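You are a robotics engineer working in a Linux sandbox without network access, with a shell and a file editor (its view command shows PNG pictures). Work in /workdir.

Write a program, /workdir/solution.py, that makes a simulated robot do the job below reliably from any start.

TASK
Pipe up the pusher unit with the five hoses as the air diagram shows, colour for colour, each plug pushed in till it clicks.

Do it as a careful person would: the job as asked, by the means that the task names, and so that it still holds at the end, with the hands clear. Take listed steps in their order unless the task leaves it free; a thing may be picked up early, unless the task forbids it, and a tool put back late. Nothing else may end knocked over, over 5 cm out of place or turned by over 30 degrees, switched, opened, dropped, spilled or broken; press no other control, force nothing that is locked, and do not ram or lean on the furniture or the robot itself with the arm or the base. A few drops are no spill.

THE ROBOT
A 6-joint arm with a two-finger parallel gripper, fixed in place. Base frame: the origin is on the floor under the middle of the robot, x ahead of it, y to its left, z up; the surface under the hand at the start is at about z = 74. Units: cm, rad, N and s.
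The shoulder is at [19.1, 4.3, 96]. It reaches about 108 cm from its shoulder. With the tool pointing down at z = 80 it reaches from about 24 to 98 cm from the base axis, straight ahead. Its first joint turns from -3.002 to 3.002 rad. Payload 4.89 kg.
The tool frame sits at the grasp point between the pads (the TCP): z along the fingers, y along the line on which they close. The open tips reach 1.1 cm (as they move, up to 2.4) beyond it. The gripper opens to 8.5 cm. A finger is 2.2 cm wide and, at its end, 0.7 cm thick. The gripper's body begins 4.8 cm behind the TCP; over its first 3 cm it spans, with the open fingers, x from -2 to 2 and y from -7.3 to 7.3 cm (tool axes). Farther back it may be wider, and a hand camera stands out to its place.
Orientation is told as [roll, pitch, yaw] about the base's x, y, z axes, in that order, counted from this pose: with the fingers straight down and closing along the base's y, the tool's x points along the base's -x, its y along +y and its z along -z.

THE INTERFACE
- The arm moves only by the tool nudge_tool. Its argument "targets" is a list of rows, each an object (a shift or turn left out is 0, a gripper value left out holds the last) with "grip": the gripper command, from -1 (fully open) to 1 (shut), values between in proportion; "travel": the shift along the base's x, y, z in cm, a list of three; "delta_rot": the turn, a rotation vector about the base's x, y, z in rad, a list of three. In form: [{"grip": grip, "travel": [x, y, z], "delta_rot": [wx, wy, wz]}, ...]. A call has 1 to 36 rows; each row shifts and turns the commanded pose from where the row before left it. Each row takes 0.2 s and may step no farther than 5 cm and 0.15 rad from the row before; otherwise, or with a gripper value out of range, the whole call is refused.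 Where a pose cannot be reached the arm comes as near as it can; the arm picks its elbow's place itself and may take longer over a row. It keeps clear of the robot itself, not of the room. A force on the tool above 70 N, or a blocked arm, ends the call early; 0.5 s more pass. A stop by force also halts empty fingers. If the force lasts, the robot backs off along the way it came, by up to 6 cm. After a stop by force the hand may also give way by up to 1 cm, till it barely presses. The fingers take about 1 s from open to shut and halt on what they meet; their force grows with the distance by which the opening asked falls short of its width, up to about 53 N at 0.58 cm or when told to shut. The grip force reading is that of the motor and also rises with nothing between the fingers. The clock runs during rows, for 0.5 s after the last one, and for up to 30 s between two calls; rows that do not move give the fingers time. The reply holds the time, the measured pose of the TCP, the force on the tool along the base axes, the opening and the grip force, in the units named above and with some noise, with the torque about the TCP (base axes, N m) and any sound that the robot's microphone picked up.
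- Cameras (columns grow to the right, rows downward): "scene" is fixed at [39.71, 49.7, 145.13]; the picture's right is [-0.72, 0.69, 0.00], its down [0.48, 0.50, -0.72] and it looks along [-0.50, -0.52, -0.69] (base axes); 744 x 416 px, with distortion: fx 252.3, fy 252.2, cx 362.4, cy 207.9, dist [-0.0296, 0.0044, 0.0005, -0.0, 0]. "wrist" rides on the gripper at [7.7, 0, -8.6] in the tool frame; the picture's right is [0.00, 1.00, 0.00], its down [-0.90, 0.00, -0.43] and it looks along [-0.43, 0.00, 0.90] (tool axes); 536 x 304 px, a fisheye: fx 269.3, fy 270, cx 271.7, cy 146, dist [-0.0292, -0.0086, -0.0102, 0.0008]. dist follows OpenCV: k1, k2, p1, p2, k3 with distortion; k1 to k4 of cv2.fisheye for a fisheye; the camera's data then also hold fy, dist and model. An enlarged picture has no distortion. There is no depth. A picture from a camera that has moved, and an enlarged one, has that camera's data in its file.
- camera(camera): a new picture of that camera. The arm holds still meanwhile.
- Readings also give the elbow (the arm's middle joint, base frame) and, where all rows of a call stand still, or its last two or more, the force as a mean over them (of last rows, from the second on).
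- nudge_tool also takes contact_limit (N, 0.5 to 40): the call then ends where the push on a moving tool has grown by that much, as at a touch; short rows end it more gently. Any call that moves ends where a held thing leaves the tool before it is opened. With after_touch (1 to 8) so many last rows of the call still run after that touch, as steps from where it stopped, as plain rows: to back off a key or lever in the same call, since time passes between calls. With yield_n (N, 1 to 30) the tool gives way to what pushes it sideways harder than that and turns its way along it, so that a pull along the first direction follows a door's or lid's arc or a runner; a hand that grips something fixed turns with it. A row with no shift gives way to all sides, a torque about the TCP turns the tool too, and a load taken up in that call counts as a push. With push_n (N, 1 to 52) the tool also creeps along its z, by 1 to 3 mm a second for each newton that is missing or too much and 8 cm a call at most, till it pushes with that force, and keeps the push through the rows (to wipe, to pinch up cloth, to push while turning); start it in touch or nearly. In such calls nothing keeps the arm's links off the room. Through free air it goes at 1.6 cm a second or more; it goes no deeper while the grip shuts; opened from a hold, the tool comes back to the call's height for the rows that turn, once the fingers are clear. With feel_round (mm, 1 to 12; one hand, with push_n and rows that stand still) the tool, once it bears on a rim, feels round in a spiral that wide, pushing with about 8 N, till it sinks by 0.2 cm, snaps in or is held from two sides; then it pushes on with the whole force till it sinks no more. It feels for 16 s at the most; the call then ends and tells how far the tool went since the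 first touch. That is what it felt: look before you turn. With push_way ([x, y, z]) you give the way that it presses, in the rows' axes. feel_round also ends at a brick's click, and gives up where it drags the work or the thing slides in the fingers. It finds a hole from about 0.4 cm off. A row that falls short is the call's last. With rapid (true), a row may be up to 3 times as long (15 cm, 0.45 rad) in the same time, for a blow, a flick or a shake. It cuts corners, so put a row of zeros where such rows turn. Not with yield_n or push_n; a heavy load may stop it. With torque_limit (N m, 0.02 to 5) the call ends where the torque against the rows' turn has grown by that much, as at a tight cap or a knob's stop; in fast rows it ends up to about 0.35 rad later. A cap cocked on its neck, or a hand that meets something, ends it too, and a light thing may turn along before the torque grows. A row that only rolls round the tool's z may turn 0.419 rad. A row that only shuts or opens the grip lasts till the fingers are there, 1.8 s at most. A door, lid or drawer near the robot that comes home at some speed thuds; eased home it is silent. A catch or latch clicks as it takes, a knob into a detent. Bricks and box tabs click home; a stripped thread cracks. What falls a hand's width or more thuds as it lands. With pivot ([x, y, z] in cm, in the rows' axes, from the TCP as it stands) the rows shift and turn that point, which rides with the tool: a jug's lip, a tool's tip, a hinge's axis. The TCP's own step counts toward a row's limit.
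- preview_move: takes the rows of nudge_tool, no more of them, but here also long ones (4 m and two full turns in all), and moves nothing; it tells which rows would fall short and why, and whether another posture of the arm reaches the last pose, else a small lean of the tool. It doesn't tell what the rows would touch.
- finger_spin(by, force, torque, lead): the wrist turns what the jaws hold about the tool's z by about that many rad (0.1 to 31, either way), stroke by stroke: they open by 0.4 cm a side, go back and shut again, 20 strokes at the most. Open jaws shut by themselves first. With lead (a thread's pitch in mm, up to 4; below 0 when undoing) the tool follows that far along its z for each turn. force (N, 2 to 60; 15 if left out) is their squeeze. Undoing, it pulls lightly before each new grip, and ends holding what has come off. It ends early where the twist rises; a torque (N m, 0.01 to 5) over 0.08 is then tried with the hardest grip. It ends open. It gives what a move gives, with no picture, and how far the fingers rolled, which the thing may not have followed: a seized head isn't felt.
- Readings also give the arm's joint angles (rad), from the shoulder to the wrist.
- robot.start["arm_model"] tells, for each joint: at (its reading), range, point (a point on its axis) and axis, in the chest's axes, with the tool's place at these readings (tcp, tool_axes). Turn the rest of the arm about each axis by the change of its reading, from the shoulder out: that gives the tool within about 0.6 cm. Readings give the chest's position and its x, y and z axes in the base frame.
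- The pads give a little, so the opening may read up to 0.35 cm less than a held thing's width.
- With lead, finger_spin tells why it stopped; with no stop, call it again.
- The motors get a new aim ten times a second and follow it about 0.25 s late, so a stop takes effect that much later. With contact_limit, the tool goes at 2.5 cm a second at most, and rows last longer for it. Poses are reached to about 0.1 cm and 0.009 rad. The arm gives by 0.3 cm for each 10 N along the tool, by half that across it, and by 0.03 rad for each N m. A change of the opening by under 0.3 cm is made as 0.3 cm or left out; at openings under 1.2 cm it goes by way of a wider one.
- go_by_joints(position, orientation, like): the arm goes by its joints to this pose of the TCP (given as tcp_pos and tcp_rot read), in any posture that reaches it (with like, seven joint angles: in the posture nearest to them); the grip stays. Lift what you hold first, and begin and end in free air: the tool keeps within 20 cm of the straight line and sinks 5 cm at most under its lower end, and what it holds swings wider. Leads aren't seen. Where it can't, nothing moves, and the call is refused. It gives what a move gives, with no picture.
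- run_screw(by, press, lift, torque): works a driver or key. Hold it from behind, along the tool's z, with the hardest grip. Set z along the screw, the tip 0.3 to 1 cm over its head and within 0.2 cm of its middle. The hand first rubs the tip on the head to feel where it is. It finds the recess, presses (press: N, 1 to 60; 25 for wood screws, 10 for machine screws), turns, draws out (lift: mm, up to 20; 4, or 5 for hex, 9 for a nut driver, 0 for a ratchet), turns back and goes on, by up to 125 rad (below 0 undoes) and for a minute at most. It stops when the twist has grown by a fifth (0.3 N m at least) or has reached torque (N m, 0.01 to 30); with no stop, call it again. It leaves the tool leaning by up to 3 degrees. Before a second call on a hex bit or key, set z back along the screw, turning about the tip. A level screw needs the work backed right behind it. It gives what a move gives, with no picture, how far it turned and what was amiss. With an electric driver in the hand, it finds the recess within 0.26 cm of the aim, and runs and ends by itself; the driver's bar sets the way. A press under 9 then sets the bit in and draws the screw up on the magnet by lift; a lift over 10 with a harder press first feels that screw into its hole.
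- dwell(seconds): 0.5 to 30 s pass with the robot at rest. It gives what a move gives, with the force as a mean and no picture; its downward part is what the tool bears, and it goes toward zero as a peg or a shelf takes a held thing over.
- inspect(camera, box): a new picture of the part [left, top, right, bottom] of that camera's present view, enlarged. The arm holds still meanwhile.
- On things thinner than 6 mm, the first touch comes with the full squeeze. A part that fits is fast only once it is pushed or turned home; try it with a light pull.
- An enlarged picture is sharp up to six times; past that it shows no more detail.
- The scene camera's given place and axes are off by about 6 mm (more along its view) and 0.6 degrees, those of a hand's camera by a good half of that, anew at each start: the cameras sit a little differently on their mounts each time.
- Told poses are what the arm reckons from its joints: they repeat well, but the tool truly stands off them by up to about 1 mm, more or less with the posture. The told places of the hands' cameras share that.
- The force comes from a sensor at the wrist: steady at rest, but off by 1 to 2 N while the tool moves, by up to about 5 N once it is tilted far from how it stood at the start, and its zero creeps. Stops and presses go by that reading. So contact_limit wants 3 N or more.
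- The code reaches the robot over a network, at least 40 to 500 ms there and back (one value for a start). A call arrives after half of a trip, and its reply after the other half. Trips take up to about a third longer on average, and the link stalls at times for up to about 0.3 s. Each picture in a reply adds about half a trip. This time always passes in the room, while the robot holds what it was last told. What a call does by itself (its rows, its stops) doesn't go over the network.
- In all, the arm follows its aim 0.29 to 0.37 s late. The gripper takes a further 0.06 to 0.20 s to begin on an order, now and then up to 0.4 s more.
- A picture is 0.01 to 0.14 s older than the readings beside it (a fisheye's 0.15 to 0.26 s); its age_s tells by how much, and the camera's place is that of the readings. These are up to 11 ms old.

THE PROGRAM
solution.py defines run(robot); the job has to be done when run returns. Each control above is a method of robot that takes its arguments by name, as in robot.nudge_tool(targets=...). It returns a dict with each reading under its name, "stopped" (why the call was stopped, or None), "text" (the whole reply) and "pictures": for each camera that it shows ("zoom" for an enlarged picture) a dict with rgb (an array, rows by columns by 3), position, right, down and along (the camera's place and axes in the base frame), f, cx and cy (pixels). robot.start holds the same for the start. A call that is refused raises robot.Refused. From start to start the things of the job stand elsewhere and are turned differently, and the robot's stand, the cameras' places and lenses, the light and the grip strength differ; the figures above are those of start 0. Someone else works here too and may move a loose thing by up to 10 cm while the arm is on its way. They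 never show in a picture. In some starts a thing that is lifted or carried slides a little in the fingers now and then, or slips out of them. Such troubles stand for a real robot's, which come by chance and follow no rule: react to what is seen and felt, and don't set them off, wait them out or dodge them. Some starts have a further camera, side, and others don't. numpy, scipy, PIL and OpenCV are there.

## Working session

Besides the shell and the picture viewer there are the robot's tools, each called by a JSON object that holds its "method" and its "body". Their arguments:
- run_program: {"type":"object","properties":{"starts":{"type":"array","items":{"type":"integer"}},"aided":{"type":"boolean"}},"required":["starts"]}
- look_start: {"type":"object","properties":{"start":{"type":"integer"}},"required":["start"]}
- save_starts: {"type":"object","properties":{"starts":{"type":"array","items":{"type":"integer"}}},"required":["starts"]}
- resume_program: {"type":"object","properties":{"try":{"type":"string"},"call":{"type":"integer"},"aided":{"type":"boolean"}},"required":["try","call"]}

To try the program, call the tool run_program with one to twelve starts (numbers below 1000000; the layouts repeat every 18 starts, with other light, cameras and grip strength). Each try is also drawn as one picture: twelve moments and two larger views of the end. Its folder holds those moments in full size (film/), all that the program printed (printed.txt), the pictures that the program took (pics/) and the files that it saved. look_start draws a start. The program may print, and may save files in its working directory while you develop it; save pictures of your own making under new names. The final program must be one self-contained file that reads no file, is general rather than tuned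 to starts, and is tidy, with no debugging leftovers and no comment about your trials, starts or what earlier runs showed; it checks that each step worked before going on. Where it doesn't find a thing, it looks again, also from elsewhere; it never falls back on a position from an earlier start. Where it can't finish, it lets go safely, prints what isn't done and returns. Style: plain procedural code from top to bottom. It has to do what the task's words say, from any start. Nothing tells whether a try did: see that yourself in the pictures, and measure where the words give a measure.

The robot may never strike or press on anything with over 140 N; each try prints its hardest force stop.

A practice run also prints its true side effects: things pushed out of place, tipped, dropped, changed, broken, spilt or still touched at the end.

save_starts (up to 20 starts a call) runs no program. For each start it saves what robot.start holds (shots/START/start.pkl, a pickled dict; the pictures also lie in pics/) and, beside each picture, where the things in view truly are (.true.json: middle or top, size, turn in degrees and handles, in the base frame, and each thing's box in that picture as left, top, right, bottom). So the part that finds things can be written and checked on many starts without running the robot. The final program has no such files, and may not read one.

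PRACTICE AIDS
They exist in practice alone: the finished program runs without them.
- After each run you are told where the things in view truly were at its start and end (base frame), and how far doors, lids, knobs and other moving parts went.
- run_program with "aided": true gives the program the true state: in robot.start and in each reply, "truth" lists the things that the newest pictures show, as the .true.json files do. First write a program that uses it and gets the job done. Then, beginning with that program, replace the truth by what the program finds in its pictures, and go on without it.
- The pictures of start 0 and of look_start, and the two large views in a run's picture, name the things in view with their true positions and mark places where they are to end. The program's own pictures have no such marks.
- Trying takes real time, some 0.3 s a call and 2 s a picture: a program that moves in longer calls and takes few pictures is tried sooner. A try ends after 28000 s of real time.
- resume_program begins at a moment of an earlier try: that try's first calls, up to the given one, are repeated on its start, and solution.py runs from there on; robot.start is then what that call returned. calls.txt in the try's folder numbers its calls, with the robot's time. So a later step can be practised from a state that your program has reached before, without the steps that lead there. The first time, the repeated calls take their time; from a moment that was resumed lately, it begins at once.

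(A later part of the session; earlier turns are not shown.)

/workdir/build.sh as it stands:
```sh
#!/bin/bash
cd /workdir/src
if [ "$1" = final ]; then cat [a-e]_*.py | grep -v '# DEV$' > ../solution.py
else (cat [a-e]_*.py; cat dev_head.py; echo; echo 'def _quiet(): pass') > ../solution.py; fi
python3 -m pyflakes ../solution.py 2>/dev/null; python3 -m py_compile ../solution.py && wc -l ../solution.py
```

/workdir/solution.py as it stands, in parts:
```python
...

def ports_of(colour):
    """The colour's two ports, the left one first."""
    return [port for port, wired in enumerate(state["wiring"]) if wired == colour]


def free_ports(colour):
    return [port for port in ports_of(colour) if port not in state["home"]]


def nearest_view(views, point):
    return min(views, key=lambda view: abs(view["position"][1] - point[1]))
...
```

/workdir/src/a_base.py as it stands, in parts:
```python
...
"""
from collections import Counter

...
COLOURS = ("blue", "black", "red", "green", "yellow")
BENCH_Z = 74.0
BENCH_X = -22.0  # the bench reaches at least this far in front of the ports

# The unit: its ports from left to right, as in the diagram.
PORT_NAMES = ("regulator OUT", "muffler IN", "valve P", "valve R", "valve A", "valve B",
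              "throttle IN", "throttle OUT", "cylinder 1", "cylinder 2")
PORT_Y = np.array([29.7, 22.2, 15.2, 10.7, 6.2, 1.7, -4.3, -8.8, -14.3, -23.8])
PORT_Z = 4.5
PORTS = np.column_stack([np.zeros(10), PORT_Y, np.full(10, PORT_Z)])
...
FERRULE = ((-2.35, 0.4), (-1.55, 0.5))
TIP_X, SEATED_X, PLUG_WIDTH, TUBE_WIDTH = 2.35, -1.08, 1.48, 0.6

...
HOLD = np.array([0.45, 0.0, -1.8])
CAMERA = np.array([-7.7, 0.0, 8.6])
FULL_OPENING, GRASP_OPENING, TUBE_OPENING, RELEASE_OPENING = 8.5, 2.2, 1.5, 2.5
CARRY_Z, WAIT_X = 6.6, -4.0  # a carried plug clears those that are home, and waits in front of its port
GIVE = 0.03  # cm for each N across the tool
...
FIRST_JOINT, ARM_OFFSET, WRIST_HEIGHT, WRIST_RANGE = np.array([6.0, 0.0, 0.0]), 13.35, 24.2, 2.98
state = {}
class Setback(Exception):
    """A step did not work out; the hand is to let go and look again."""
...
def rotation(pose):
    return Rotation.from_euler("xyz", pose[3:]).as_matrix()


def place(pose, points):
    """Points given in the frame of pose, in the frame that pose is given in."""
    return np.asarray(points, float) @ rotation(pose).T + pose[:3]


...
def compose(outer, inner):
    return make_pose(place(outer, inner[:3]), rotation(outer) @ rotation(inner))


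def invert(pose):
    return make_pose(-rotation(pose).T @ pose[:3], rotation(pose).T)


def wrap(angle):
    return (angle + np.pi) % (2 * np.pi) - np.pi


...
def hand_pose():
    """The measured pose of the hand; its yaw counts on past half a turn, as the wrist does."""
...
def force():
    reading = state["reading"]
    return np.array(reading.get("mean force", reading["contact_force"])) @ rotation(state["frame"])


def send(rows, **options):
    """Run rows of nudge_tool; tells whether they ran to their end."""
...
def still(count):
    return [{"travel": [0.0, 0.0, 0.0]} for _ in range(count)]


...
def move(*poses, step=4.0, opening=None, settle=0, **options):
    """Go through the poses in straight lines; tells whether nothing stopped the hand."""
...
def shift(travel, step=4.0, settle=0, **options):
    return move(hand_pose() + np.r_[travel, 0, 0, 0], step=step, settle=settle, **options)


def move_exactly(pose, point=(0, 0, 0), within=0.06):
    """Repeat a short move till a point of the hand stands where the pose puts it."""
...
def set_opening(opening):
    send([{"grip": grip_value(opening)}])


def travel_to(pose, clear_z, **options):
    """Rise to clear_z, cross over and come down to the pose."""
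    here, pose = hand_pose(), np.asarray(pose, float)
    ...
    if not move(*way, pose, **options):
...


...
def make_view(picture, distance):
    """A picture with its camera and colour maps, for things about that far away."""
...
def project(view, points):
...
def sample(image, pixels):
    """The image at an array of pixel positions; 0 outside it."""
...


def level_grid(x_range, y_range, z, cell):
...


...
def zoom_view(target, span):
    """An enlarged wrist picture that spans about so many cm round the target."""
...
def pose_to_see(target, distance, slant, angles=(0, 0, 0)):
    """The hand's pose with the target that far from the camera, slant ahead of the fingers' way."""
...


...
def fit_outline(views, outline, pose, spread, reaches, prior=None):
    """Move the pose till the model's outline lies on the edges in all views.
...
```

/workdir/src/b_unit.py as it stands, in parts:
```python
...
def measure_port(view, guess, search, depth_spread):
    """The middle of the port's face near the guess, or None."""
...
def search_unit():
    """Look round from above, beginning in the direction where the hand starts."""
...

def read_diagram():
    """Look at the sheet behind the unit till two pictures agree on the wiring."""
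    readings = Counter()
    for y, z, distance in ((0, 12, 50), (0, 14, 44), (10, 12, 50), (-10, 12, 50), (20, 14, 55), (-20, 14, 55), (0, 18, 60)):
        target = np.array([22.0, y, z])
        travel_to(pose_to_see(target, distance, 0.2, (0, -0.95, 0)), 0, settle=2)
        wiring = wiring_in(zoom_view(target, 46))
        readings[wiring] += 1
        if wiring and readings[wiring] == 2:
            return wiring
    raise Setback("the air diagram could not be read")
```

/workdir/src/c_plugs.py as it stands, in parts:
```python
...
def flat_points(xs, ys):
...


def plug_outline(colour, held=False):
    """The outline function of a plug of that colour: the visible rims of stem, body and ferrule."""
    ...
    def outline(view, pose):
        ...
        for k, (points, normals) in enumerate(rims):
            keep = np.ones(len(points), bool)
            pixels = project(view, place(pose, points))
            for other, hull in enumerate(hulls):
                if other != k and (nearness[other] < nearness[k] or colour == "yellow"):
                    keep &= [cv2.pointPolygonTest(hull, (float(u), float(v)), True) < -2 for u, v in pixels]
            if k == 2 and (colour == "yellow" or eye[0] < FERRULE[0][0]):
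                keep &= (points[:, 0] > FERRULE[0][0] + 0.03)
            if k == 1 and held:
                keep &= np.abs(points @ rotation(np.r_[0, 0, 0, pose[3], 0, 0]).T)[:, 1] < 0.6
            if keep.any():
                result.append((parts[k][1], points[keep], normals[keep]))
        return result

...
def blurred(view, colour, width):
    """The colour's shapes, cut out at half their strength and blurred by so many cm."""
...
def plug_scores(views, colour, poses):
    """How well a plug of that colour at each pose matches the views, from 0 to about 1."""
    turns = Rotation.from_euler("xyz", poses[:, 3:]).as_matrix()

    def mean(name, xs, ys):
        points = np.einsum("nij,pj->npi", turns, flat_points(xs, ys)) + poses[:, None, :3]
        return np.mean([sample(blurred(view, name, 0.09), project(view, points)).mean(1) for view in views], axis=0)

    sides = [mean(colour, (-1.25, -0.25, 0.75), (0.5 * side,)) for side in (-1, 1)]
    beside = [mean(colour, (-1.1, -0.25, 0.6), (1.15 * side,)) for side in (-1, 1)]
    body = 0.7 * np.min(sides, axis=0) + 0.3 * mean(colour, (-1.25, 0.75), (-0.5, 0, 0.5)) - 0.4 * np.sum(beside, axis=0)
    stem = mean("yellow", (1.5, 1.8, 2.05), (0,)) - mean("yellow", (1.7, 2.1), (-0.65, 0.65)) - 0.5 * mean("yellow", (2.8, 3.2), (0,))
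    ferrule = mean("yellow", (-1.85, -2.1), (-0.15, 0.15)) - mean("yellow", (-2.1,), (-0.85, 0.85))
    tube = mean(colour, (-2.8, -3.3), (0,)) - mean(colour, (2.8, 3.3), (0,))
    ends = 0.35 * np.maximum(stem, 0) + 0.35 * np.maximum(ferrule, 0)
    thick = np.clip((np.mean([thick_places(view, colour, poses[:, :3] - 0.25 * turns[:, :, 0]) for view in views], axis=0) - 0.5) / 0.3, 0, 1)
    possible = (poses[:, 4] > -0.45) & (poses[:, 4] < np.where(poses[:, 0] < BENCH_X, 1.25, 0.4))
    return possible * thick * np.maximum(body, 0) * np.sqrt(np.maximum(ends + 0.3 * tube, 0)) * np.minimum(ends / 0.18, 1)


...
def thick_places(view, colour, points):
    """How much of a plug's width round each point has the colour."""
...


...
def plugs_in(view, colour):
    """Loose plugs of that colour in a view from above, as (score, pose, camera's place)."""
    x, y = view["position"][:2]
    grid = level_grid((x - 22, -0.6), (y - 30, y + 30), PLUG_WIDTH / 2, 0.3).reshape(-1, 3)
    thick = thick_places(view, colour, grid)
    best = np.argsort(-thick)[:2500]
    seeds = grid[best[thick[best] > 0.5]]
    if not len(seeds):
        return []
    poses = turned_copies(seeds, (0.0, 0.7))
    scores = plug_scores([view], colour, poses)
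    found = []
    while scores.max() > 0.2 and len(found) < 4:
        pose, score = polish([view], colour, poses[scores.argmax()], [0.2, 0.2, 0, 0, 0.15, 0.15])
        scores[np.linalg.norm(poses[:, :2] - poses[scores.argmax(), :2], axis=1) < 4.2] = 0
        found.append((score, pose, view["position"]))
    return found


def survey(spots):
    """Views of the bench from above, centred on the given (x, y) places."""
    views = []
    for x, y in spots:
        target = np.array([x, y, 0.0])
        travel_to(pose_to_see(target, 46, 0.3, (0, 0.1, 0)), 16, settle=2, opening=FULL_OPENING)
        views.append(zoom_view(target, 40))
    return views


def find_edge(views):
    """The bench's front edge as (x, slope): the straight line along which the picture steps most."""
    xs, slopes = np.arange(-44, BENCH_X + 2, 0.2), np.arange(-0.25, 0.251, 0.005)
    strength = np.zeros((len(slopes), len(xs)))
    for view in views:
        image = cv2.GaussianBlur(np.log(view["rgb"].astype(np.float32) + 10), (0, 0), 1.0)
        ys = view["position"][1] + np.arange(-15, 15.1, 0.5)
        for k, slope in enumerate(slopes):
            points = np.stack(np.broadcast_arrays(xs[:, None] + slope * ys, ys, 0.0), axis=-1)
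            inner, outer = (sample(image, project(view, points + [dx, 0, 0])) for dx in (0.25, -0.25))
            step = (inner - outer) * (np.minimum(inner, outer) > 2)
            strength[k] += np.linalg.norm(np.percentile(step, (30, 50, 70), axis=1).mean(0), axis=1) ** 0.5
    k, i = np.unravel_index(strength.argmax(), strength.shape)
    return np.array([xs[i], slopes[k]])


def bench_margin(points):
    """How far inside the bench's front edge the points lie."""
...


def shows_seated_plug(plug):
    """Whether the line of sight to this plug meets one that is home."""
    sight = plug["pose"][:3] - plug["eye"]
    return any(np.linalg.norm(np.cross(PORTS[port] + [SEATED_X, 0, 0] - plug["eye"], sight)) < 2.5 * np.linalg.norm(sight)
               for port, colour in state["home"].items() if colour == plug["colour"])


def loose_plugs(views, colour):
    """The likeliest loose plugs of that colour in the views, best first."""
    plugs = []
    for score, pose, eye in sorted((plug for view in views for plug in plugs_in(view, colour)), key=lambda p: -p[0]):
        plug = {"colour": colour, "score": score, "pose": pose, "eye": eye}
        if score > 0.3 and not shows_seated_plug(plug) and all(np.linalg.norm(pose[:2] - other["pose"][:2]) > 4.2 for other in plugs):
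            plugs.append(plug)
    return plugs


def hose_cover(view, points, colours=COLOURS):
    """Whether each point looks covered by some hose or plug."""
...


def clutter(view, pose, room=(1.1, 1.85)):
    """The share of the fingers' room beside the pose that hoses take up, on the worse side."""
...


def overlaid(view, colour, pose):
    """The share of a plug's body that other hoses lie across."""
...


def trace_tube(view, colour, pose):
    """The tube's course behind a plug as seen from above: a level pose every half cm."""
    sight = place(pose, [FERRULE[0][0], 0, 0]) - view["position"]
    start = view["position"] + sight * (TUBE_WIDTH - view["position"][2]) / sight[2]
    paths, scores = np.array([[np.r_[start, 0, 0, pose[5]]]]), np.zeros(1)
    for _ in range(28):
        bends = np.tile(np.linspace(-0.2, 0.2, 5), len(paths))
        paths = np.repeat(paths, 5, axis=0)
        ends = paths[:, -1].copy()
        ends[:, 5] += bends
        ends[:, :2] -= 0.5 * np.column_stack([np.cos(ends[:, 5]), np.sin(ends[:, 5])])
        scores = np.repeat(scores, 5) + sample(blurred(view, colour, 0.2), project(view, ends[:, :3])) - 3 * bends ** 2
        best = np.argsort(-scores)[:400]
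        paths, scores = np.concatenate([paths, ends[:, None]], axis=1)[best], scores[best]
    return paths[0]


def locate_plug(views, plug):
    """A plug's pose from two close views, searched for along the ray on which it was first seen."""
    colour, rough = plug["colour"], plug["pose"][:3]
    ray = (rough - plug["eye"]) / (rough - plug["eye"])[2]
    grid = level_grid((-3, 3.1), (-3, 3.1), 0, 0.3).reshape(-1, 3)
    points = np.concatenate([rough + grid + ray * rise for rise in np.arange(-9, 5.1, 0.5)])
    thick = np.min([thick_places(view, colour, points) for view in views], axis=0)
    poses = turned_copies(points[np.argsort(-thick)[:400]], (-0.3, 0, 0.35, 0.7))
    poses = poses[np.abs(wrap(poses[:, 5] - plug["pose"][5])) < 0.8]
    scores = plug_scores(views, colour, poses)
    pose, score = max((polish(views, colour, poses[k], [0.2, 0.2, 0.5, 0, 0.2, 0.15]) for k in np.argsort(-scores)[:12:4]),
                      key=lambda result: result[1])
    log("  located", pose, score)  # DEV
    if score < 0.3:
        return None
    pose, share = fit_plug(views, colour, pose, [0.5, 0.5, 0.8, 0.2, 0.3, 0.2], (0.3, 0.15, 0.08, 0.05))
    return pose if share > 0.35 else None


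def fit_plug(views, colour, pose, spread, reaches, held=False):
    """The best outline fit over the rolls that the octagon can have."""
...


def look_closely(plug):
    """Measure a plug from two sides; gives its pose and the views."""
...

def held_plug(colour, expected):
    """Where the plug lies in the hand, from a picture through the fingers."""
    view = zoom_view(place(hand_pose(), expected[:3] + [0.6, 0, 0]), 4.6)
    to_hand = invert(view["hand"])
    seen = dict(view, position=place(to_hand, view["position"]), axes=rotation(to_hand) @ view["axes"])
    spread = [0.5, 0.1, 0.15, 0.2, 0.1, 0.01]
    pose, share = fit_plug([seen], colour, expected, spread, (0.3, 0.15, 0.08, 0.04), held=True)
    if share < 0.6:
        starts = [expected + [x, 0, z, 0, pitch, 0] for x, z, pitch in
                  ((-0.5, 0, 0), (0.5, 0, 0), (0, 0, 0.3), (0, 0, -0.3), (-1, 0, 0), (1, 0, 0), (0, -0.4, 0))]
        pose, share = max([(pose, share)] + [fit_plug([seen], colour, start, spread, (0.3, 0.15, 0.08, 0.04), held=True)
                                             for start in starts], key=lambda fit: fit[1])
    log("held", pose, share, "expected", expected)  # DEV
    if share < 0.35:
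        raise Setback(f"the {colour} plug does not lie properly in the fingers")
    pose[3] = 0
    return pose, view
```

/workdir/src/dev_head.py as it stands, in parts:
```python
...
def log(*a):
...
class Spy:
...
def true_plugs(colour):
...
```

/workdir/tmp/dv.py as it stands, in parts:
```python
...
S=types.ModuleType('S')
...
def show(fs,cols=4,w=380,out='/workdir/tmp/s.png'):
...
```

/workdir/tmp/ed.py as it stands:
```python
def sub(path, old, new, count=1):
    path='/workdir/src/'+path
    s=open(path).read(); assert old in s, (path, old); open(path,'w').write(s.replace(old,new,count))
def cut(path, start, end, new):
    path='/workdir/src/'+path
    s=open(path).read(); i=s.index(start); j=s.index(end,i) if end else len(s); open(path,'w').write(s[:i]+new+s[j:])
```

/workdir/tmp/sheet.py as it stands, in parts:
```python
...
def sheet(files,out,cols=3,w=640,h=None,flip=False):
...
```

View /workdir/tmp/s.png

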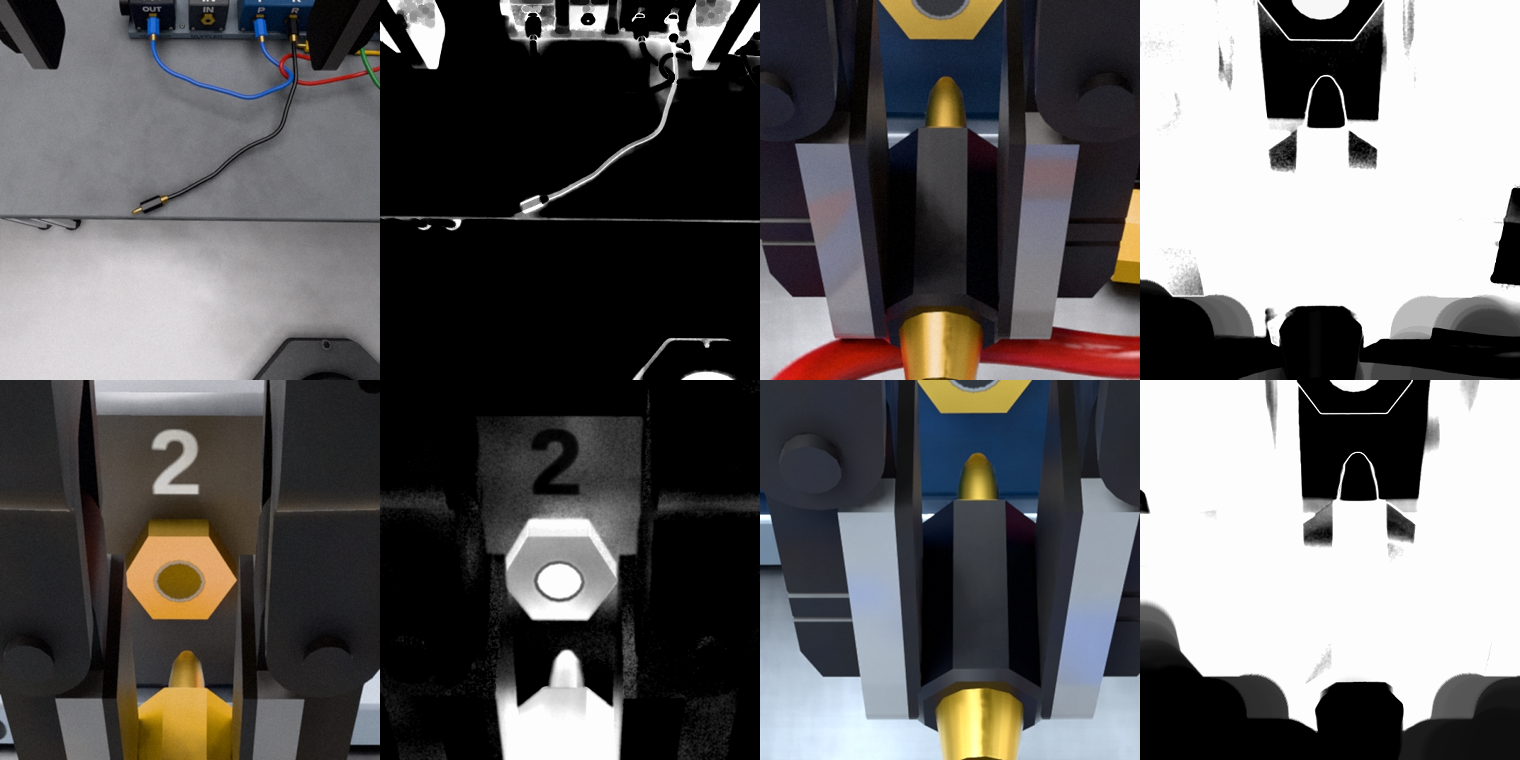

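```bash
cd /workdir/tmp; python3 - <<'E'
from ed import *
# ---- base
sub('a_base.py','BENCH_X = -22.0  # the bench reaches at least this far in front of the ports\n','')
sub('a_base.py','PLUG_WIDTH, TUBE_WIDTH = 2.35, -1.08, 1.48, 0.6','PLUG_WIDTH = 2.35, -1.08, 1.48\nTUBE_WIDTH, TUBE_LENGTH = 0.6, 29.0\nLOOP_X = -15.5  # a fitted hose stands out from the unit this far')

# ---- perception
sub('c_plugs.py','np.where(poses[:, 0] < BENCH_X, 1.25, 0.4)','np.where(bench_margin(poses) < 3, 1.25, 0.4)')
sub('c_plugs.py','np.arange(-44, BENCH_X + 2, 0.2)','np.arange(-44, -20, 0.2)')
sub('c_plugs.py','level_grid((x - 22, -0.6), (y - 30, y + 30)','level_grid((x - 18, -0.9), (y - 30, y + 30)')
sub('c_plugs.py','pose_to_see(target, 46, 0.3, (0, 0.1, 0)), 16','pose_to_see(target, 54, 0.24, (0, 0.08, 0)), 16')
sub('c_plugs.py','zoom_view(target, 40)','zoom_view(target, 43)')
cut('c_plugs.py','def shows_seated_plug','def loose_plugs','''def under_loop(points, ports, margin=0.0):
    """Whether each point lies within the loop of a hose between these two ports."""
    return ((points[..., 0] > LOOP_X - margin)
            & (points[..., 1] < PORT_Y[ports[0]] + margin) & (points[..., 1] > PORT_Y[ports[1]] - margin))


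def under_loops(points, margin=0.0):
    loops = [under_loop(points, ports_of(colour), margin) for colour in COLOURS if not free_ports(colour)]
    return np.any(loops, axis=0) if loops else np.zeros(points.shape[:-1], bool)


def seated_pose(port):
    return np.r_[PORTS[port] + [SEATED_X, 0, 0], 0, 0, 0]


def shows_seated_plug(plug):
    """Whether the line of sight to this plug meets one that is home."""
    sight = plug["pose"][:3] - plug["eye"]
    return any(np.linalg.norm(np.cross(seated_pose(port)[:3] - plug["eye"], sight)) < 2.5 * np.linalg.norm(sight)
               for port, colour in state["home"].items() if colour == plug["colour"])


''')
cut('c_plugs.py','def trace_tube','def locate_plug','''def trace_tube(views, colour, pose, length):
    """The tube's course behind a plug as seen from above: a level pose every half cm, and which of them show."""
    def strength(points):
        return np.max([sample(blurred(view, colour, 0.15), project(view, points[:, :3])) for view in views], axis=0)

    paths, scores = np.array([[np.r_[place(pose, [FERRULE[0][0], 0, 0]), 0, 0, pose[5]]]]), np.zeros(1)
    for _ in range(int(2 * length)):
        bends = np.tile(np.linspace(-0.24, 0.24, 7), len(paths))
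        paths = np.repeat(paths, 7, axis=0)
        ends = paths[:, -1].copy()
        ends[:, 5] += bends
        ends[:, :2] -= 0.5 * np.column_stack([np.cos(ends[:, 5]), np.sin(ends[:, 5])])
        ends[:, 2] += np.clip(TUBE_WIDTH / 2 - ends[:, 2], -0.12, 0.25)
        scores = np.repeat(scores, 7) + strength(ends) * (ends[:, 0] < -0.5) - 3 * bends ** 2
        order = np.argsort(-scores)
        distinct = np.unique(np.round(ends[order][:, [0, 1, 5]] / [0.15, 0.15, 0.15]), axis=0, return_index=True)[1]
        best = order[np.sort(distinct)[:1500]]
        paths, scores = np.concatenate([paths[best], ends[best, None]], axis=1), scores[best]
    return paths[0], strength(paths[0]) > 0.4


''')
sub('c_plugs.py','''    thick = np.min([thick_places(view, colour, points) for view in views], axis=0)
''','''    for port in state["home"]:
        points = points[np.linalg.norm(points - seated_pose(port)[:3], axis=1) > 2.4]
    thick = np.min([thick_places(view, colour, points) for view in views], axis=0)
''')
sub('c_plugs.py','''    return pose if share > 0.35 else None
''','''    log("  fitted", pose, share)  # DEV
    return pose if share > 0.35 and pose[2] < 4 else None
''')
cut('c_plugs.py','def held_plug',None,'''def held_plug(colour, expected):
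    """Where the plug lies in the hand, from a picture through the fingers."""
    view = zoom_view(place(hand_pose(), expected[:3] + [0.1, 0, 0]), 5.2)
    to_hand = invert(view["hand"])
    views = [dict(view, position=place(to_hand, view["position"]), axes=rotation(to_hand) @ view["axes"])]
    reaches = (0.3, 0.15, 0.08, 0.04)
    pose, share = fit_plug(views, colour, expected, [0.5, 0.1, 0.03, 0.2, 0.1, 0.01], reaches, held=True)
    if share < 0.6 or abs(pose[0] - expected[0]) > 0.2 or abs(pose[4] - expected[4]) > 0.08:
        log("slid?", pose, share)  # DEV
        starts = [expected + [x, 0, 0, 0, pitch, 0] for x in (0, -0.5, 0.5, -1, 1) for pitch in (0, 0.3, -0.3)]
        pose, share = max((fit_plug(views, colour, start, [0.5, 0.1, 0.2, 0.2, 0.15, 0.01], reaches, held=True)
                           for start in starts), key=lambda fit: fit[1])
    log("held", pose, share, "expected", expected)  # DEV
    if share < 0.4:
        raise Setback(f"the {colour} plug does not lie properly in the fingers")
    return pose * [1, 1, 1, 0, 1, 1]


def looks_seated(view, port):
    """Whether the port's plug shows at its full depth."""
    def outline(*arguments):
        return plug_outline(state["home"][port], held=True)(*arguments)[1:]

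    pose, share = fit_outline([view], outline, seated_pose(port), [0.5, 0.05, 0.03, 0.2, 0.01, 0.05], (0.3, 0.15, 0.08, 0.05))
    log("seated", port, pose - seated_pose(port), share)  # DEV
    return share > 0.5 and abs(pose[0] - SEATED_X) < 0.22
''')
sub('c_plugs.py','''            if keep.any():
''','''            if keep.any() and not (k == 1 and held and colour == "black"):
''')
sub('c_plugs.py','''            if k == 1 and held:
''','''            if k == 1 and held:  # the fingers hide its sides, and a black body does not stand out from them
''')
sub('b_unit.py','def read_diagram','''def ports_of(colour):
    """The colour's two ports, the left one first."""
    return [port for port, wired in enumerate(state["wiring"]) if wired == colour]


def free_ports(colour):
    return [port for port in ports_of(colour) if port not in state["home"]]


def read_diagram''')
E
cat > ../src/d_act.py <<'E'

# ---------------------------------------------------------------- picking up

def hand_points(opening):
    """Points on the outside of the fingers, their linkage and the camera, in the hand's frame."""
    half = opening / 2
    corners = np.array([(1.1, half + 0.7, -2.4), (1.1, half + 1.4, 0.0), (1.4, half + 3.1, 2.2),
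                        (1.4, half + 3.2, 3.2), (2.0, 6.5, 6.5), (3.8, 6.5, 8.0)])
    side = np.concatenate([np.linspace(a, b, 5) for a, b in zip(corners, corners[1:])])
    camera = [CAMERA + (-2, y, -1.5) for y in (-2, 2)]
    return np.vstack([side * (x, y, 1) for x in (-1, -0.5, 0, 0.5, 1) for y in (-1, 1)] + camera)


def room_for_hand(pose, opening):
    """The hand's distance from the unit and from the plugs that are home, on its way down to the pose."""
    boxes = [((-0.1, -35, -1), (8, 35, 5.4)), ((0.3, -35, 0), (8, 35, 7.6)), ((1.5, -35, 0), (8, 35, 9.7))]
    boxes += [((-4.5, PORT_Y[port] - 0.8, 3.7), (0, PORT_Y[port] + 0.8, 5.3)) for port in state["home"]]
    points = np.concatenate([place(pose, hand_points(opening) + [0, 0, rise]) for rise in (0, 1.5, 3, 4.5, 6)])
    return min(np.max(np.maximum(low - points, points - high), axis=1).min() for low, high in np.array(boxes))


def wrist_reaches(hand):
    """Whether the wrist gets to this pose, the yaw counted on, without unwinding or nearing the first joint."""
    pose = compose(state["frame"], hand)
    x, y, _ = place(pose, [0, 0, WRIST_HEIGHT]) - FIRST_JOINT
    if np.hypot(x, y) < ARM_OFFSET + 5:
        return False
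    first = np.arctan2(y, x) - np.arcsin(ARM_OFFSET / np.hypot(x, y))
    across = np.array([-np.sin(first), np.cos(first), 0]) @ rotation(pose)
    rough = first - hand[5] - state["frame"][5]
    return abs(rough + wrap(np.arctan2(-across[0], across[1]) - rough)) < WRIST_RANGE


def grasp_at(point, hold, pitch, yaw, opening):
    """The hand's pose with this point at hold, leaning no more than the unit demands; None if there is none."""
    for lean in (0, 0.1, -0.1, 0.2, -0.2, 0.3, -0.3, 0.4, -0.4):
        for less, twist in product((0, 0.15, 0.3), (0, 0.08, 0.16)):
            angles = np.r_[lean, pitch - less, yaw - twist * np.sign(yaw)]
            up = rotation(np.r_[0, 0, 0, angles])
            hand = np.r_[point - up @ hold, angles]
            if not wrist_reaches(hand):
                continue
            points = place(hand, hand_points(opening))
            sunk = np.max((0.15 - points[:, 2]) * (bench_margin(points) > -0.3))
            hand[:3] += up[:, 2] * max(sunk, 0)
            if sunk < 0.5 and room_for_hand(hand, opening) > 0.25:
                return hand
            break
    return None


def grasp_for(pose):
    if pose[4] > 0.9 or under_loops(pose, 0.5):
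        return None
    return grasp_at(pose[:3], HOLD, np.clip(pose[4], -0.35, 0.65), pose[5], GRASP_OPENING)


def above(pose, height):
    return np.r_[place(pose, [0, 0, height]), pose[3:]]


def come_down(hand):
    """Lower the open fingers to the pose; gives by how much they stayed short of it."""
    if not move_exactly(above(hand, 1.8), within=0.1):
        raise Setback("the hand does not get to its place")
    if not move(hand, step=0.3, contact_limit=5):
        move(above(hand_pose(), 0.12))
    return place(invert(hand), hand_pose()[:3])[2]


def check_grip(colour):
    if abs(state["reading"]["width"] - PLUG_WIDTH) > 0.25:
        raise Setback(f"the fingers do not hold the {colour} plug")


def pick_up(colour, pose, views):
    """Grip the plug's body and lift it; gives its pose in the hand."""
    set_opening(GRASP_OPENING)
    travel_to(above(grasp_for(pose), 6), 14, settle=2)
    view = zoom_view(pose[:3], 8)
    checked, _ = fit_outline(views + [view], plug_outline(colour), pose, [0.3, 0.3, 0.3, 0.2, 0.1, 0.1], (0.25, 0.1, 0.05))
    log("third", checked, _, plug_scores([view], colour, checked[None]), plug_scores(views, colour, pose[None]))  # DEV
    if plug_scores([view], colour, checked[None])[0] < 0.5 * plug_scores(views, colour, pose[None])[0]:
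        raise Setback(f"the {colour} plug has been moved")
    if abs(checked[2] - PLUG_WIDTH / 2) < 0.17 and abs(checked[4]) < 0.06:
        checked[[2, 4]] = PLUG_WIDTH / 2 + 0.02, 0
    hand = grasp_for(checked)
    if hand is None:
        raise Setback(f"there is no room for the hand at the {colour} plug")
    short = come_down(hand)
    expected = compose(invert(hand_pose()), checked)
    log("grasp", hand, "short", short, "expected", expected)  # DEV
    if short > 0.6 or expected[2] < -2.35:
        raise Setback(f"the fingers do not get down beside the {colour} plug")
    set_opening(0)
    check_grip(colour)
    state["way_back"] = [above(hand_pose(), 0.2), above(hand_pose(), 2.0)]
    move(state["way_back"][-1], step=1.5, settle=2)
    check_grip(colour)
    return held_plug(colour, expected * [1, 0, 1, 0, 1, 0])


def let_go():
    """Lay whatever the hand holds back where it was taken from, open the fingers and rise."""
    way, state["way_back"] = state["way_back"][::-1], []
    if way and state["reading"]["width"] > 0.2:
        if move(*way[:-1], step=2.0):
            move(way[-1], step=0.5, contact_limit=5)
    if state["reading"]["width"] < GRASP_OPENING - 0.3:
        set_opening(RELEASE_OPENING)
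    hand = hand_pose()
    if hand[2] < 12:
        move(above(hand, 12 - hand[2]), step=2.0)


# ---------------------------------------------------------------- shifting a hose whose plug cannot be gripped

def failures_at(pose):
    """How often something went wrong about there."""
    return sum(np.linalg.norm(pose[:2] - spot) < 2.5 for spot in state["failed"])


def better_place(view, colour, pose, anchor, side):
    """The turn or shift of the hose's end that brings its plug to the clearest place.

    A hose that is home at its anchor port swings about it; its spring lets it rest at about 0.85 rad.
    """
    if anchor is None:
        motions = [np.r_[x - pose[0], along * np.sin(pose[5]), 0, 0, 0, 0]
                   for x, along in product(np.arange(-26, -6, 2.0), (-3, 0, 3, 6))]
        costs = [0.05 * np.linalg.norm(motion[:2]) for motion in motions]
    else:
        pivot = np.r_[PORTS[anchor] - [6, 0, 0], 0, 0, 0]
        now = np.arctan2(*(pivot[:2] - pose[:2])[::-1])
        bearings = np.arange(0.15, 1.1, 0.1)
        motions = [compose(pivot + [0, 0, 0, 0, 0, -side * bearing - now], invert(pivot)) for bearing in bearings]
        costs = [2 * abs(bearing - 0.85) for bearing in bearings]
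    others = [other for other in COLOURS if other != colour]
    room = flat_points(np.arange(-3, 3.1, 0.3), np.arange(-2.7, 2.8, 0.3))
    for k, motion in enumerate(motions):
        landing = compose(motion, np.r_[pose[:2], PLUG_WIDTH / 2, 0, 0, pose[5]])
        margin = bench_margin(landing)
        costs[k] += (15 * hose_cover(view, place(landing, room), others).mean() + failures_at(landing)
                     + 10 * under_loops(landing, 2.5) + max(4 - np.linalg.norm(landing[:2] - pose[:2]), 0)
                     + (10 * (margin < 5) if anchor is None else 0.7 * (-2.5 < margin < 1.5)))
    return motions[int(np.argmin(costs))]


def grip_on_tube(view, colour, pose, turn):
    """The hand's pose for the clearest stretch of tube a little behind the plug, fit to be turned by so much."""
    course, shown = trace_tube([view], colour, pose, 21)
    choices = []
    for k in range(4, len(course) - 2):
        spot = np.r_[course[k, :2], TUBE_WIDTH / 2, course[k, 3:]]
        yaw = wrap(2 * spot[5] + turn) / 2 - turn / 2
        hand = grasp_at(spot[:3], np.array([0, 0, -2.2]), 0, yaw, TUBE_OPENING)
        if hand is not None and shown[k - 2:k + 3].all() and bench_margin(spot) > 0:
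            cost = (10 * clutter(view, course[k] + np.r_[0.4 * np.cos(spot[5]), 0.4 * np.sin(spot[5]), 0, 0, 0, 0], (0.65, 1.6))
                    + 0.06 * abs(k - 8) + 3 * abs(hand[3]) + 4 * under_loops(spot, 1.0) + 2 * failures_at(spot))
            choices.append((cost, hand))
    if not choices:
        raise Setback(f"there is no room for the hand at the {colour} hose")
    return min(choices, key=lambda choice: choice[0])[1]


def shift_hose(colour, pose, anchor, side):
    """Take the hose by its tube and lay it so that its plug can be gripped."""
    target = np.r_[place(pose, [-6, 0, 0])[:2], 0]
    target[0] = min(target[0], -12)
    travel_to(pose_to_see(target, 40, 0.2, (0, 0.15, 0)), 14, settle=2, opening=FULL_OPENING)
    view = zoom_view(target, 36)
    motion = better_place(view, colour, pose, anchor, side)
    hand = grip_on_tube(view, colour, pose, motion[5])
    laid = np.r_[place(motion, hand[:3])[:2], 3.0, 0, 0, hand[5] + motion[5]]
    log("SHIFT", colour, hand, "to", laid)  # DEV
    set_opening(TUBE_OPENING)
    travel_to(above(hand, 6), 14)
    short = come_down(hand)
    set_opening(TUBE_WIDTH - 0.25)
    log("  short", short, "width", state["reading"]["width"], state["reading"]["grasp_force"])  # DEV
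    if short > 0.5 or abs(state["reading"]["width"] - TUBE_WIDTH) > 0.2 or state["reading"]["grasp_force"] < 4:
        state["failed"].append(hand[:2])
        raise Setback(f"the fingers do not hold the {colour} hose")
    lift = 1.5 if under_loops(pose) else 3.5
    if move(above(hand_pose(), lift), above(laid, lift - 0.5), step=1.5):
        move(laid, step=0.5, contact_limit=5)
    let_go()


# ---------------------------------------------------------------- plugging in

def hand_for(plug_pose, hold):
    """The hand's pose that brings the held plug to this pose."""
    hand = compose(np.asarray(plug_pose, float), invert(hold))
    hand[5] = plug_pose[5] + wrap(hand[5] - plug_pose[5])
    return hand


def carry(colour, port, hold, anchor, round_loops):
    """Bring the plug to just in front of its port, low, so that the hose trails on the bench.

    With round_loops it first draws the hose out from under the fitted ones.
    """
    hand = hand_pose()
    x, y, z, _, _, yaw = compose(hand, hold)
    yaw = hand[5] + wrap(yaw - hand[5])
    height = CARRY_Z if state["home"] else PORT_Z + 0.3
    front = np.array([WAIT_X, PORT_Y[port], height, 0, 0, 0])
    trailing = np.clip(yaw, -np.pi / 2, np.pi / 2)
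    last_y = PORT_Y[port] - (4 * np.sin(trailing) if anchor is None else 0)
    if round_loops:
        out = min(x, LOOP_X - 3.5)
        out_y = y if anchor is None else np.clip(y, PORT_Y[anchor] - 20, PORT_Y[anchor] + 20)
        way = [[out, out_y, max(z, 2.5), 0, 0, yaw], [max(out, LOOP_X - 5), last_y, 4.0, 0, 0, trailing],
               [LOOP_X - 2, last_y, height, 0, 0, trailing]]
    else:
        way = [[min(x, WAIT_X - 1), y, height, 0, 0, yaw]]
    if anchor is None:
        way.append([WAIT_X - 1, last_y, height, 0, 0, trailing])
    else:
        way.append([WAIT_X - 3, last_y, height, 0, 0, 0.15 * yaw])
    for pose in way + [front]:
        if not move(hand_for(pose, hold), step=2.0):
            raise Setback(f"the {colour} hose was stopped on its way")
        state["way_back"].append(hand_for(pose, hold))
        check_grip(colour)


def push_home(face, hold, most=55):
    """Push the plug into the port in short steps, giving way sideways; tells whether it clicked."""
    def depth():
        return place(compose(hand_pose(), hold), [TIP_X, 0, 0])[0] - face[0]

    def clicked():
        return depth() > 0.7 and any(word in state["heard"] for word in ("snap", "click"))

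    send(still(3))
    rest, state["heard"] = force(), ""
    for _ in range(30):
        load = force() - rest
        log("   push %.2f" % depth(), load.round(1), (place(compose(hand_pose(), hold), [TIP_X, 0, 0]) - face).round(2))  # DEV
        if clicked() or -load[0] > (most if depth() > 0.5 else 25) or depth() > 2.0:
            break
        aside = np.clip(load[1:] * (np.abs(load[1:]) > 1.5) * GIVE / 2, -0.12, 0.12)
        if not shift(np.r_[0.2, aside]):
            break
    for _ in range(4):
        load = force() - rest
        if np.linalg.norm(load) < 4:
            break
        shift(load * GIVE * [0.8, 0.5, 0.5])
    log("   eased %.2f" % depth(), (force() - rest).round(1))  # DEV
    return clicked()


def leave_port():
    state["way_back"] = []
    set_opening(RELEASE_OPENING)
    shift([-0.4, 0, 7], step=2.0)


def plug_in(colour, port, hold):
    """Line the plug up with the port by sight and push it home."""
    for dy, dz in ((0, 0), (0, 0.3), (0, -0.3), (0.2, 0), (-0.2, 0)):
        move(hand_for([WAIT_X, PORT_Y[port], PORT_Z, 0, 0, 0], hold), step=1.0, settle=2)
        check_grip(colour)
        hold = held_plug(colour, hold)
        if room_for_hand(hand_for(seated_pose(port), hold), PLUG_WIDTH) < 0:
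            raise Setback(f"the {colour} plug has slid too far in the fingers")
        seen = measure_port(zoom_view(PORTS[port], 5), PORTS[port], 0.6, 0.08)
        log("port", port, None if seen is None else seen - PORTS[port])  # DEV
        face = (PORTS[port] if seen is None else seen) + [0, dy, dz]
        move_exactly(hand_for(np.r_[face - [TIP_X + 0.3, 0, 0], 0, 0, 0], hold), place(hold, [TIP_X, 0, 0]))
        if push_home(face, hold):
            state["home"][port] = colour
            leave_port()
            return
        shift([-2.0, 0, 0], step=0.5)
    raise Setback(f"the {colour} plug does not go into {PORT_NAMES[port]}")


def press_again(port):
    """Feel for a plug that does not look seated and press it home; tells whether it is there."""
    hold = HOLD + [0.5, 0, 0]
    hand = hand_for(seated_pose(port), np.r_[hold, 0, 0, 0])
    set_opening(RELEASE_OPENING)
    travel_to(above(hand, 6), 14)
    come_down(hand)
    set_opening(0)
    there = abs(state["reading"]["width"] - PLUG_WIDTH) < 0.25
    if there:
        push_home(PORTS[port], np.r_[hold, 0, 0, 0], most=40)
    leave_port()
    return there
E
cat > ../src/e_main.py <<'E'


# ---------------------------------------------------------------- the job

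def nearest_view(views, point):
    return min(views, key=lambda view: abs(view["position"][1] - point[1]))


def choose_first_plug(views, colours):
    """Of the loose hoses, the plug that is best to begin with.

    It lies in the clear, its hose is on top and near the unit, and its loop will not cover other hoses.
    """
    plugs = [plug for colour in colours for plug in loose_plugs(views, colour)[:3]]
    for plug in plugs:
        plug["course"], plug["shown"] = trace_tube(views, plug["colour"], plug["pose"], TUBE_LENGTH - 1)
    plugs = [plug for plug in plugs if plug["shown"].mean() > 0.5 or plug["score"] > 0.7]
    choices = []
    for plug in plugs:
        colour, pose, course = plug["colour"], plug["pose"], plug["course"]
        view, hand, ports = nearest_view(views, pose), grasp_for(pose * [1, 1, 1, 1, 0, 1]), ports_of(colour)
        others = [other for other in plugs if other["colour"] != colour and other["score"] > 0.5]
        covered = np.any(~plug["shown"][2:] & ~under_loops(course[2:], 1.0))
        shaded = sum(2.0 * under_loop(other["pose"], ports, 1.5) + 0.4 * under_loop(other["course"], ports).any() for other in others)
        backward = max((pose[1] - PORT_Y[ports[int(np.sin(pose[5]) < 0)]]) * np.sin(pose[5]), 0)
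        cost = (8 * clutter(view, pose) + 20 * overlaid(view, colour, pose) + 1.5 * covered + shaded + 0.03 * backward
                + 20 * max(0.7 - plug["score"], 0) + (10 if hand is None else 8 * hand[3] ** 2)
                - 0.12 * course[:, 0].mean() + 3 * failures_at(pose))
        log("  option", colour, pose.round(2), round(plug["score"], 2), "shown", round(plug["shown"].mean(), 2), covered, shaded, round(cost, 2))  # DEV
        choices.append((cost, plug))
    return min(choices, key=lambda choice: choice[0])[1] if choices else None


def find_first_plug():
    """A plug of a loose hose, its port, and the side toward which it points on its way there."""
    colours = [colour for colour in COLOURS if free_ports(colour)]
    for spots in (((-19, 34), (-19, 0), (-19, -34)), ((-27, -52), (-30, -17), (-12, 0), (-30, 17), (-27, 52))):
        views = survey(spots)
        if state["edge"] is None:
            state["edge"] = find_edge(views)
            log("edge", state["edge"])  # DEV
        plug = choose_first_plug(views, colours)
        if plug:
            side = 1 if np.sin(plug["pose"][5]) > 0 else -1
            return plug, ports_of(plug["colour"])[side < 0], side
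    raise Setback("no plug was found of these hoses: " + ", ".join(colours))


def find_free_end(colour):
    """The loose plug of a hose that is home at one end, its port, and the side on which that lies.

    Where the plug is hidden, it gives the end of the tube that shows, with a score of 0.
    """
    left, right = ports_of(colour)
    side, port, anchor = (1, left, right) if right in state["home"] else (-1, right, left)
    views = []
    for x, y in ((-19, 14 * side), (-19, -14 * side), (-30, 4 * side)):
        views += survey([(x, PORT_Y[anchor] + y)])
        course, shown = trace_tube(views, colour, seated_pose(anchor), TUBE_LENGTH + 4)
        choices = []
        for plug in loose_plugs(views, colour):
            gap = np.linalg.norm(course[-16:, :2] - plug["pose"][:2], axis=1).min()
            if np.linalg.norm(plug["pose"][:2] - PORTS[anchor, :2]) < 41:
                choices.append((plug["score"] + 0.3 * (gap < 2) - 0.1 * failures_at(plug["pose"]), plug))
        log("  free end", [(p["pose"][[0, 1, 4, 5]].round(1).tolist(), round(c, 2)) for c, p in choices], "trace", course[-3, :2].round(1), round(shown.mean(), 2), [t[:3] for t in true_plugs(colour)])  # DEV
        merit, plug = max(choices, key=lambda choice: choice[0], default=(0, None))
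        if merit > 0.65:
            return dict(plug, course=course), port, side
    last = max((k for k in range(16, int(2 * TUBE_LENGTH) - 3) if shown[k - 5:k + 1].all()), default=None)
    if last is None:
        raise Setback(f"the free end of the {colour} hose was not found")
    pose = compose(course[last], np.array([FERRULE[0][0], 0, 0, 0, 0, np.pi]))
    return {"colour": colour, "score": 0, "pose": pose, "course": course}, port, side


def fit_next_plug():
    """Fit one more plug, or else shift its hose so that it can be fitted."""
    begun = [colour for colour in COLOURS if len(free_ports(colour)) == 1]
    plug, port, side = find_free_end(begun[0]) if begun else find_first_plug()
    colour, pose = plug["colour"], plug["pose"]
    anchor = next((other for other in ports_of(colour) if other in state["home"]), None)
    log("NEXT", colour, "port", port, "side", side)  # DEV
    try:
        tries, hemmed_in, reachable = failures_at(pose), False, False
        if plug["score"] > 0 and not under_loops(pose) and tries % 4 != 3:
            pose, views = look_closely(plug)
            pose[5] = side * np.pi / 2 + wrap(pose[5] - side * np.pi / 2)
            log("close", colour, pose.round(2), "clutter", [round(float(clutter(view, pose)), 2) for view in views], [round(float(overlaid(view, colour, pose)), 2) for view in views], [t[:3] for t in true_plugs(colour)])  # DEV
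            reachable = grasp_for(pose) is not None
            hemmed_in = (min(clutter(view, pose) for view in views) > 0.15
                         or min(overlaid(view, colour, pose) for view in views) > 0.1)
        if reachable and (not hemmed_in or tries % 4 == 2):
            hold = pick_up(colour, pose, views)
            passes_under = under_loops(plug["course"][0 if anchor is None else 34:], 1.0).any()
            carry(colour, port, hold, anchor, passes_under)
            plug_in(colour, port, hold)
        elif anchor is None and not tries:
            raise Setback(f"the {colour} plug is hemmed in")
        else:
            shift_hose(colour, pose, anchor, side)
            state["failed"].append(pose[:2])
    except Setback:
        state["failed"].append(pose[:2])
        raise


def check_ports():
    """Look at every fitted plug; press a doubtful one again, and strike it off if it has come out."""
    doubtful = []
    for ports in ((0, 1), (2, 3, 4), (5, 6), (7, 8), (9,)):
        target = PORTS[list(ports)].mean(0) - [1.5, 0, 0]
        travel_to(pose_to_see(target, 27, 0.25), 14, settle=2, opening=FULL_OPENING)
        view = zoom_view(target, 13)
        doubtful += [port for port in ports if port in state["home"] and not looks_seated(view, port)]
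    for port in doubtful:
        log("PRESS", port)  # DEV
        if not press_again(port):
            del state["home"][port]


def run(robot):
    robot = Spy(robot)  # DEV
    state.update(robot=robot, reading=robot.start, frame=np.zeros(6), mount=np.zeros(6), edge=None,
                 heard="", home={}, failed=[], way_back=[])
    lens, to_hand = make_view(robot.start["pictures"]["wrist"], 40), invert(hand_pose())
    state["lens"] = dict(lens, position=place(to_hand, lens["position"]), axes=rotation(to_hand) @ lens["axes"])
    try:
        search_unit()
        state["wiring"] = read_diagram()
    except Setback as setback:
        print("Not done, no hose is fitted:", setback)
        return
    log("frame", state["frame"], state["mount"], state["wiring"])  # DEV
    idle = 0
    for _ in range(60):
        fitted = len(state["home"])
        try:
            if fitted < len(PORTS):
                fit_next_plug()
            if len(state["home"]) == len(PORTS):
                check_ports()
                if len(state["home"]) == len(PORTS):
                    break
        except Setback as setback:
            log("SETBACK", setback)  # DEV
            let_go()
        idle = 0 if len(state["home"]) > fitted else idle + 1
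        if idle >= 9:
            break
    let_go()
    survey(((-12, 0),))  # DEV
    log("END", len(state["home"]), "setbacks", len(state["failed"]))  # DEV
    missing = [f"{state['wiring'][port]} at {name}" for port, name in enumerate(PORT_NAMES) if port not in state["home"]]
    print("Not plugged in: " + ", ".join(missing) if missing else "All five hoses are plugged in.")
E
sed -i 's/^from collections import Counter/from collections import Counter\nfrom itertools import product/' ../src/a_base.py
cd ..; ./build.sh
cat > tmp/t_t.py <<'E'
import sys; sys.path.insert(0,'/workdir/tmp')
from dv import *
import time
S.log=lambda *a:None
S.state.update(home={},failed=[],edge=np.array([-26,0]))
ims=[]
for run,n,c,port in (('009_start0',383,'black',3),('009_start1',212,'yellow',9),('009_start0',168,'red',4),('009_start0',194,'red',4),('009_start1',83,'red',6),('009_start0',473,'yellow',9),('009_start0',67,'blue',2),('009_start2',414,'black',3)):
    v=view(f'/workdir/runs/{run}/v{n:04d}.pkl',46)
    t=time.time(); co,sh=S.trace_tube([v],c,S.seated_pose(port),33); print(round(time.time()-t,2),end=' ')
    im=v['rgb'][...,::-1].copy()
    for p,s in zip(S.project(v,co[:,:3]),sh): cv2.circle(im,tuple(int(x) for x in p),1,(255,255,0) if s else (255,0,255),-1)
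    ims.append(im[::-1,::-1].copy())
sheet(ims,'/workdir/tmp/s.png',4,380)
E
python3 tmp/t_t.py
```

```text
1246 ../solution.py
0.62 0.57 0.56 0.57 0.53 0.55 0.51 0.53 
```

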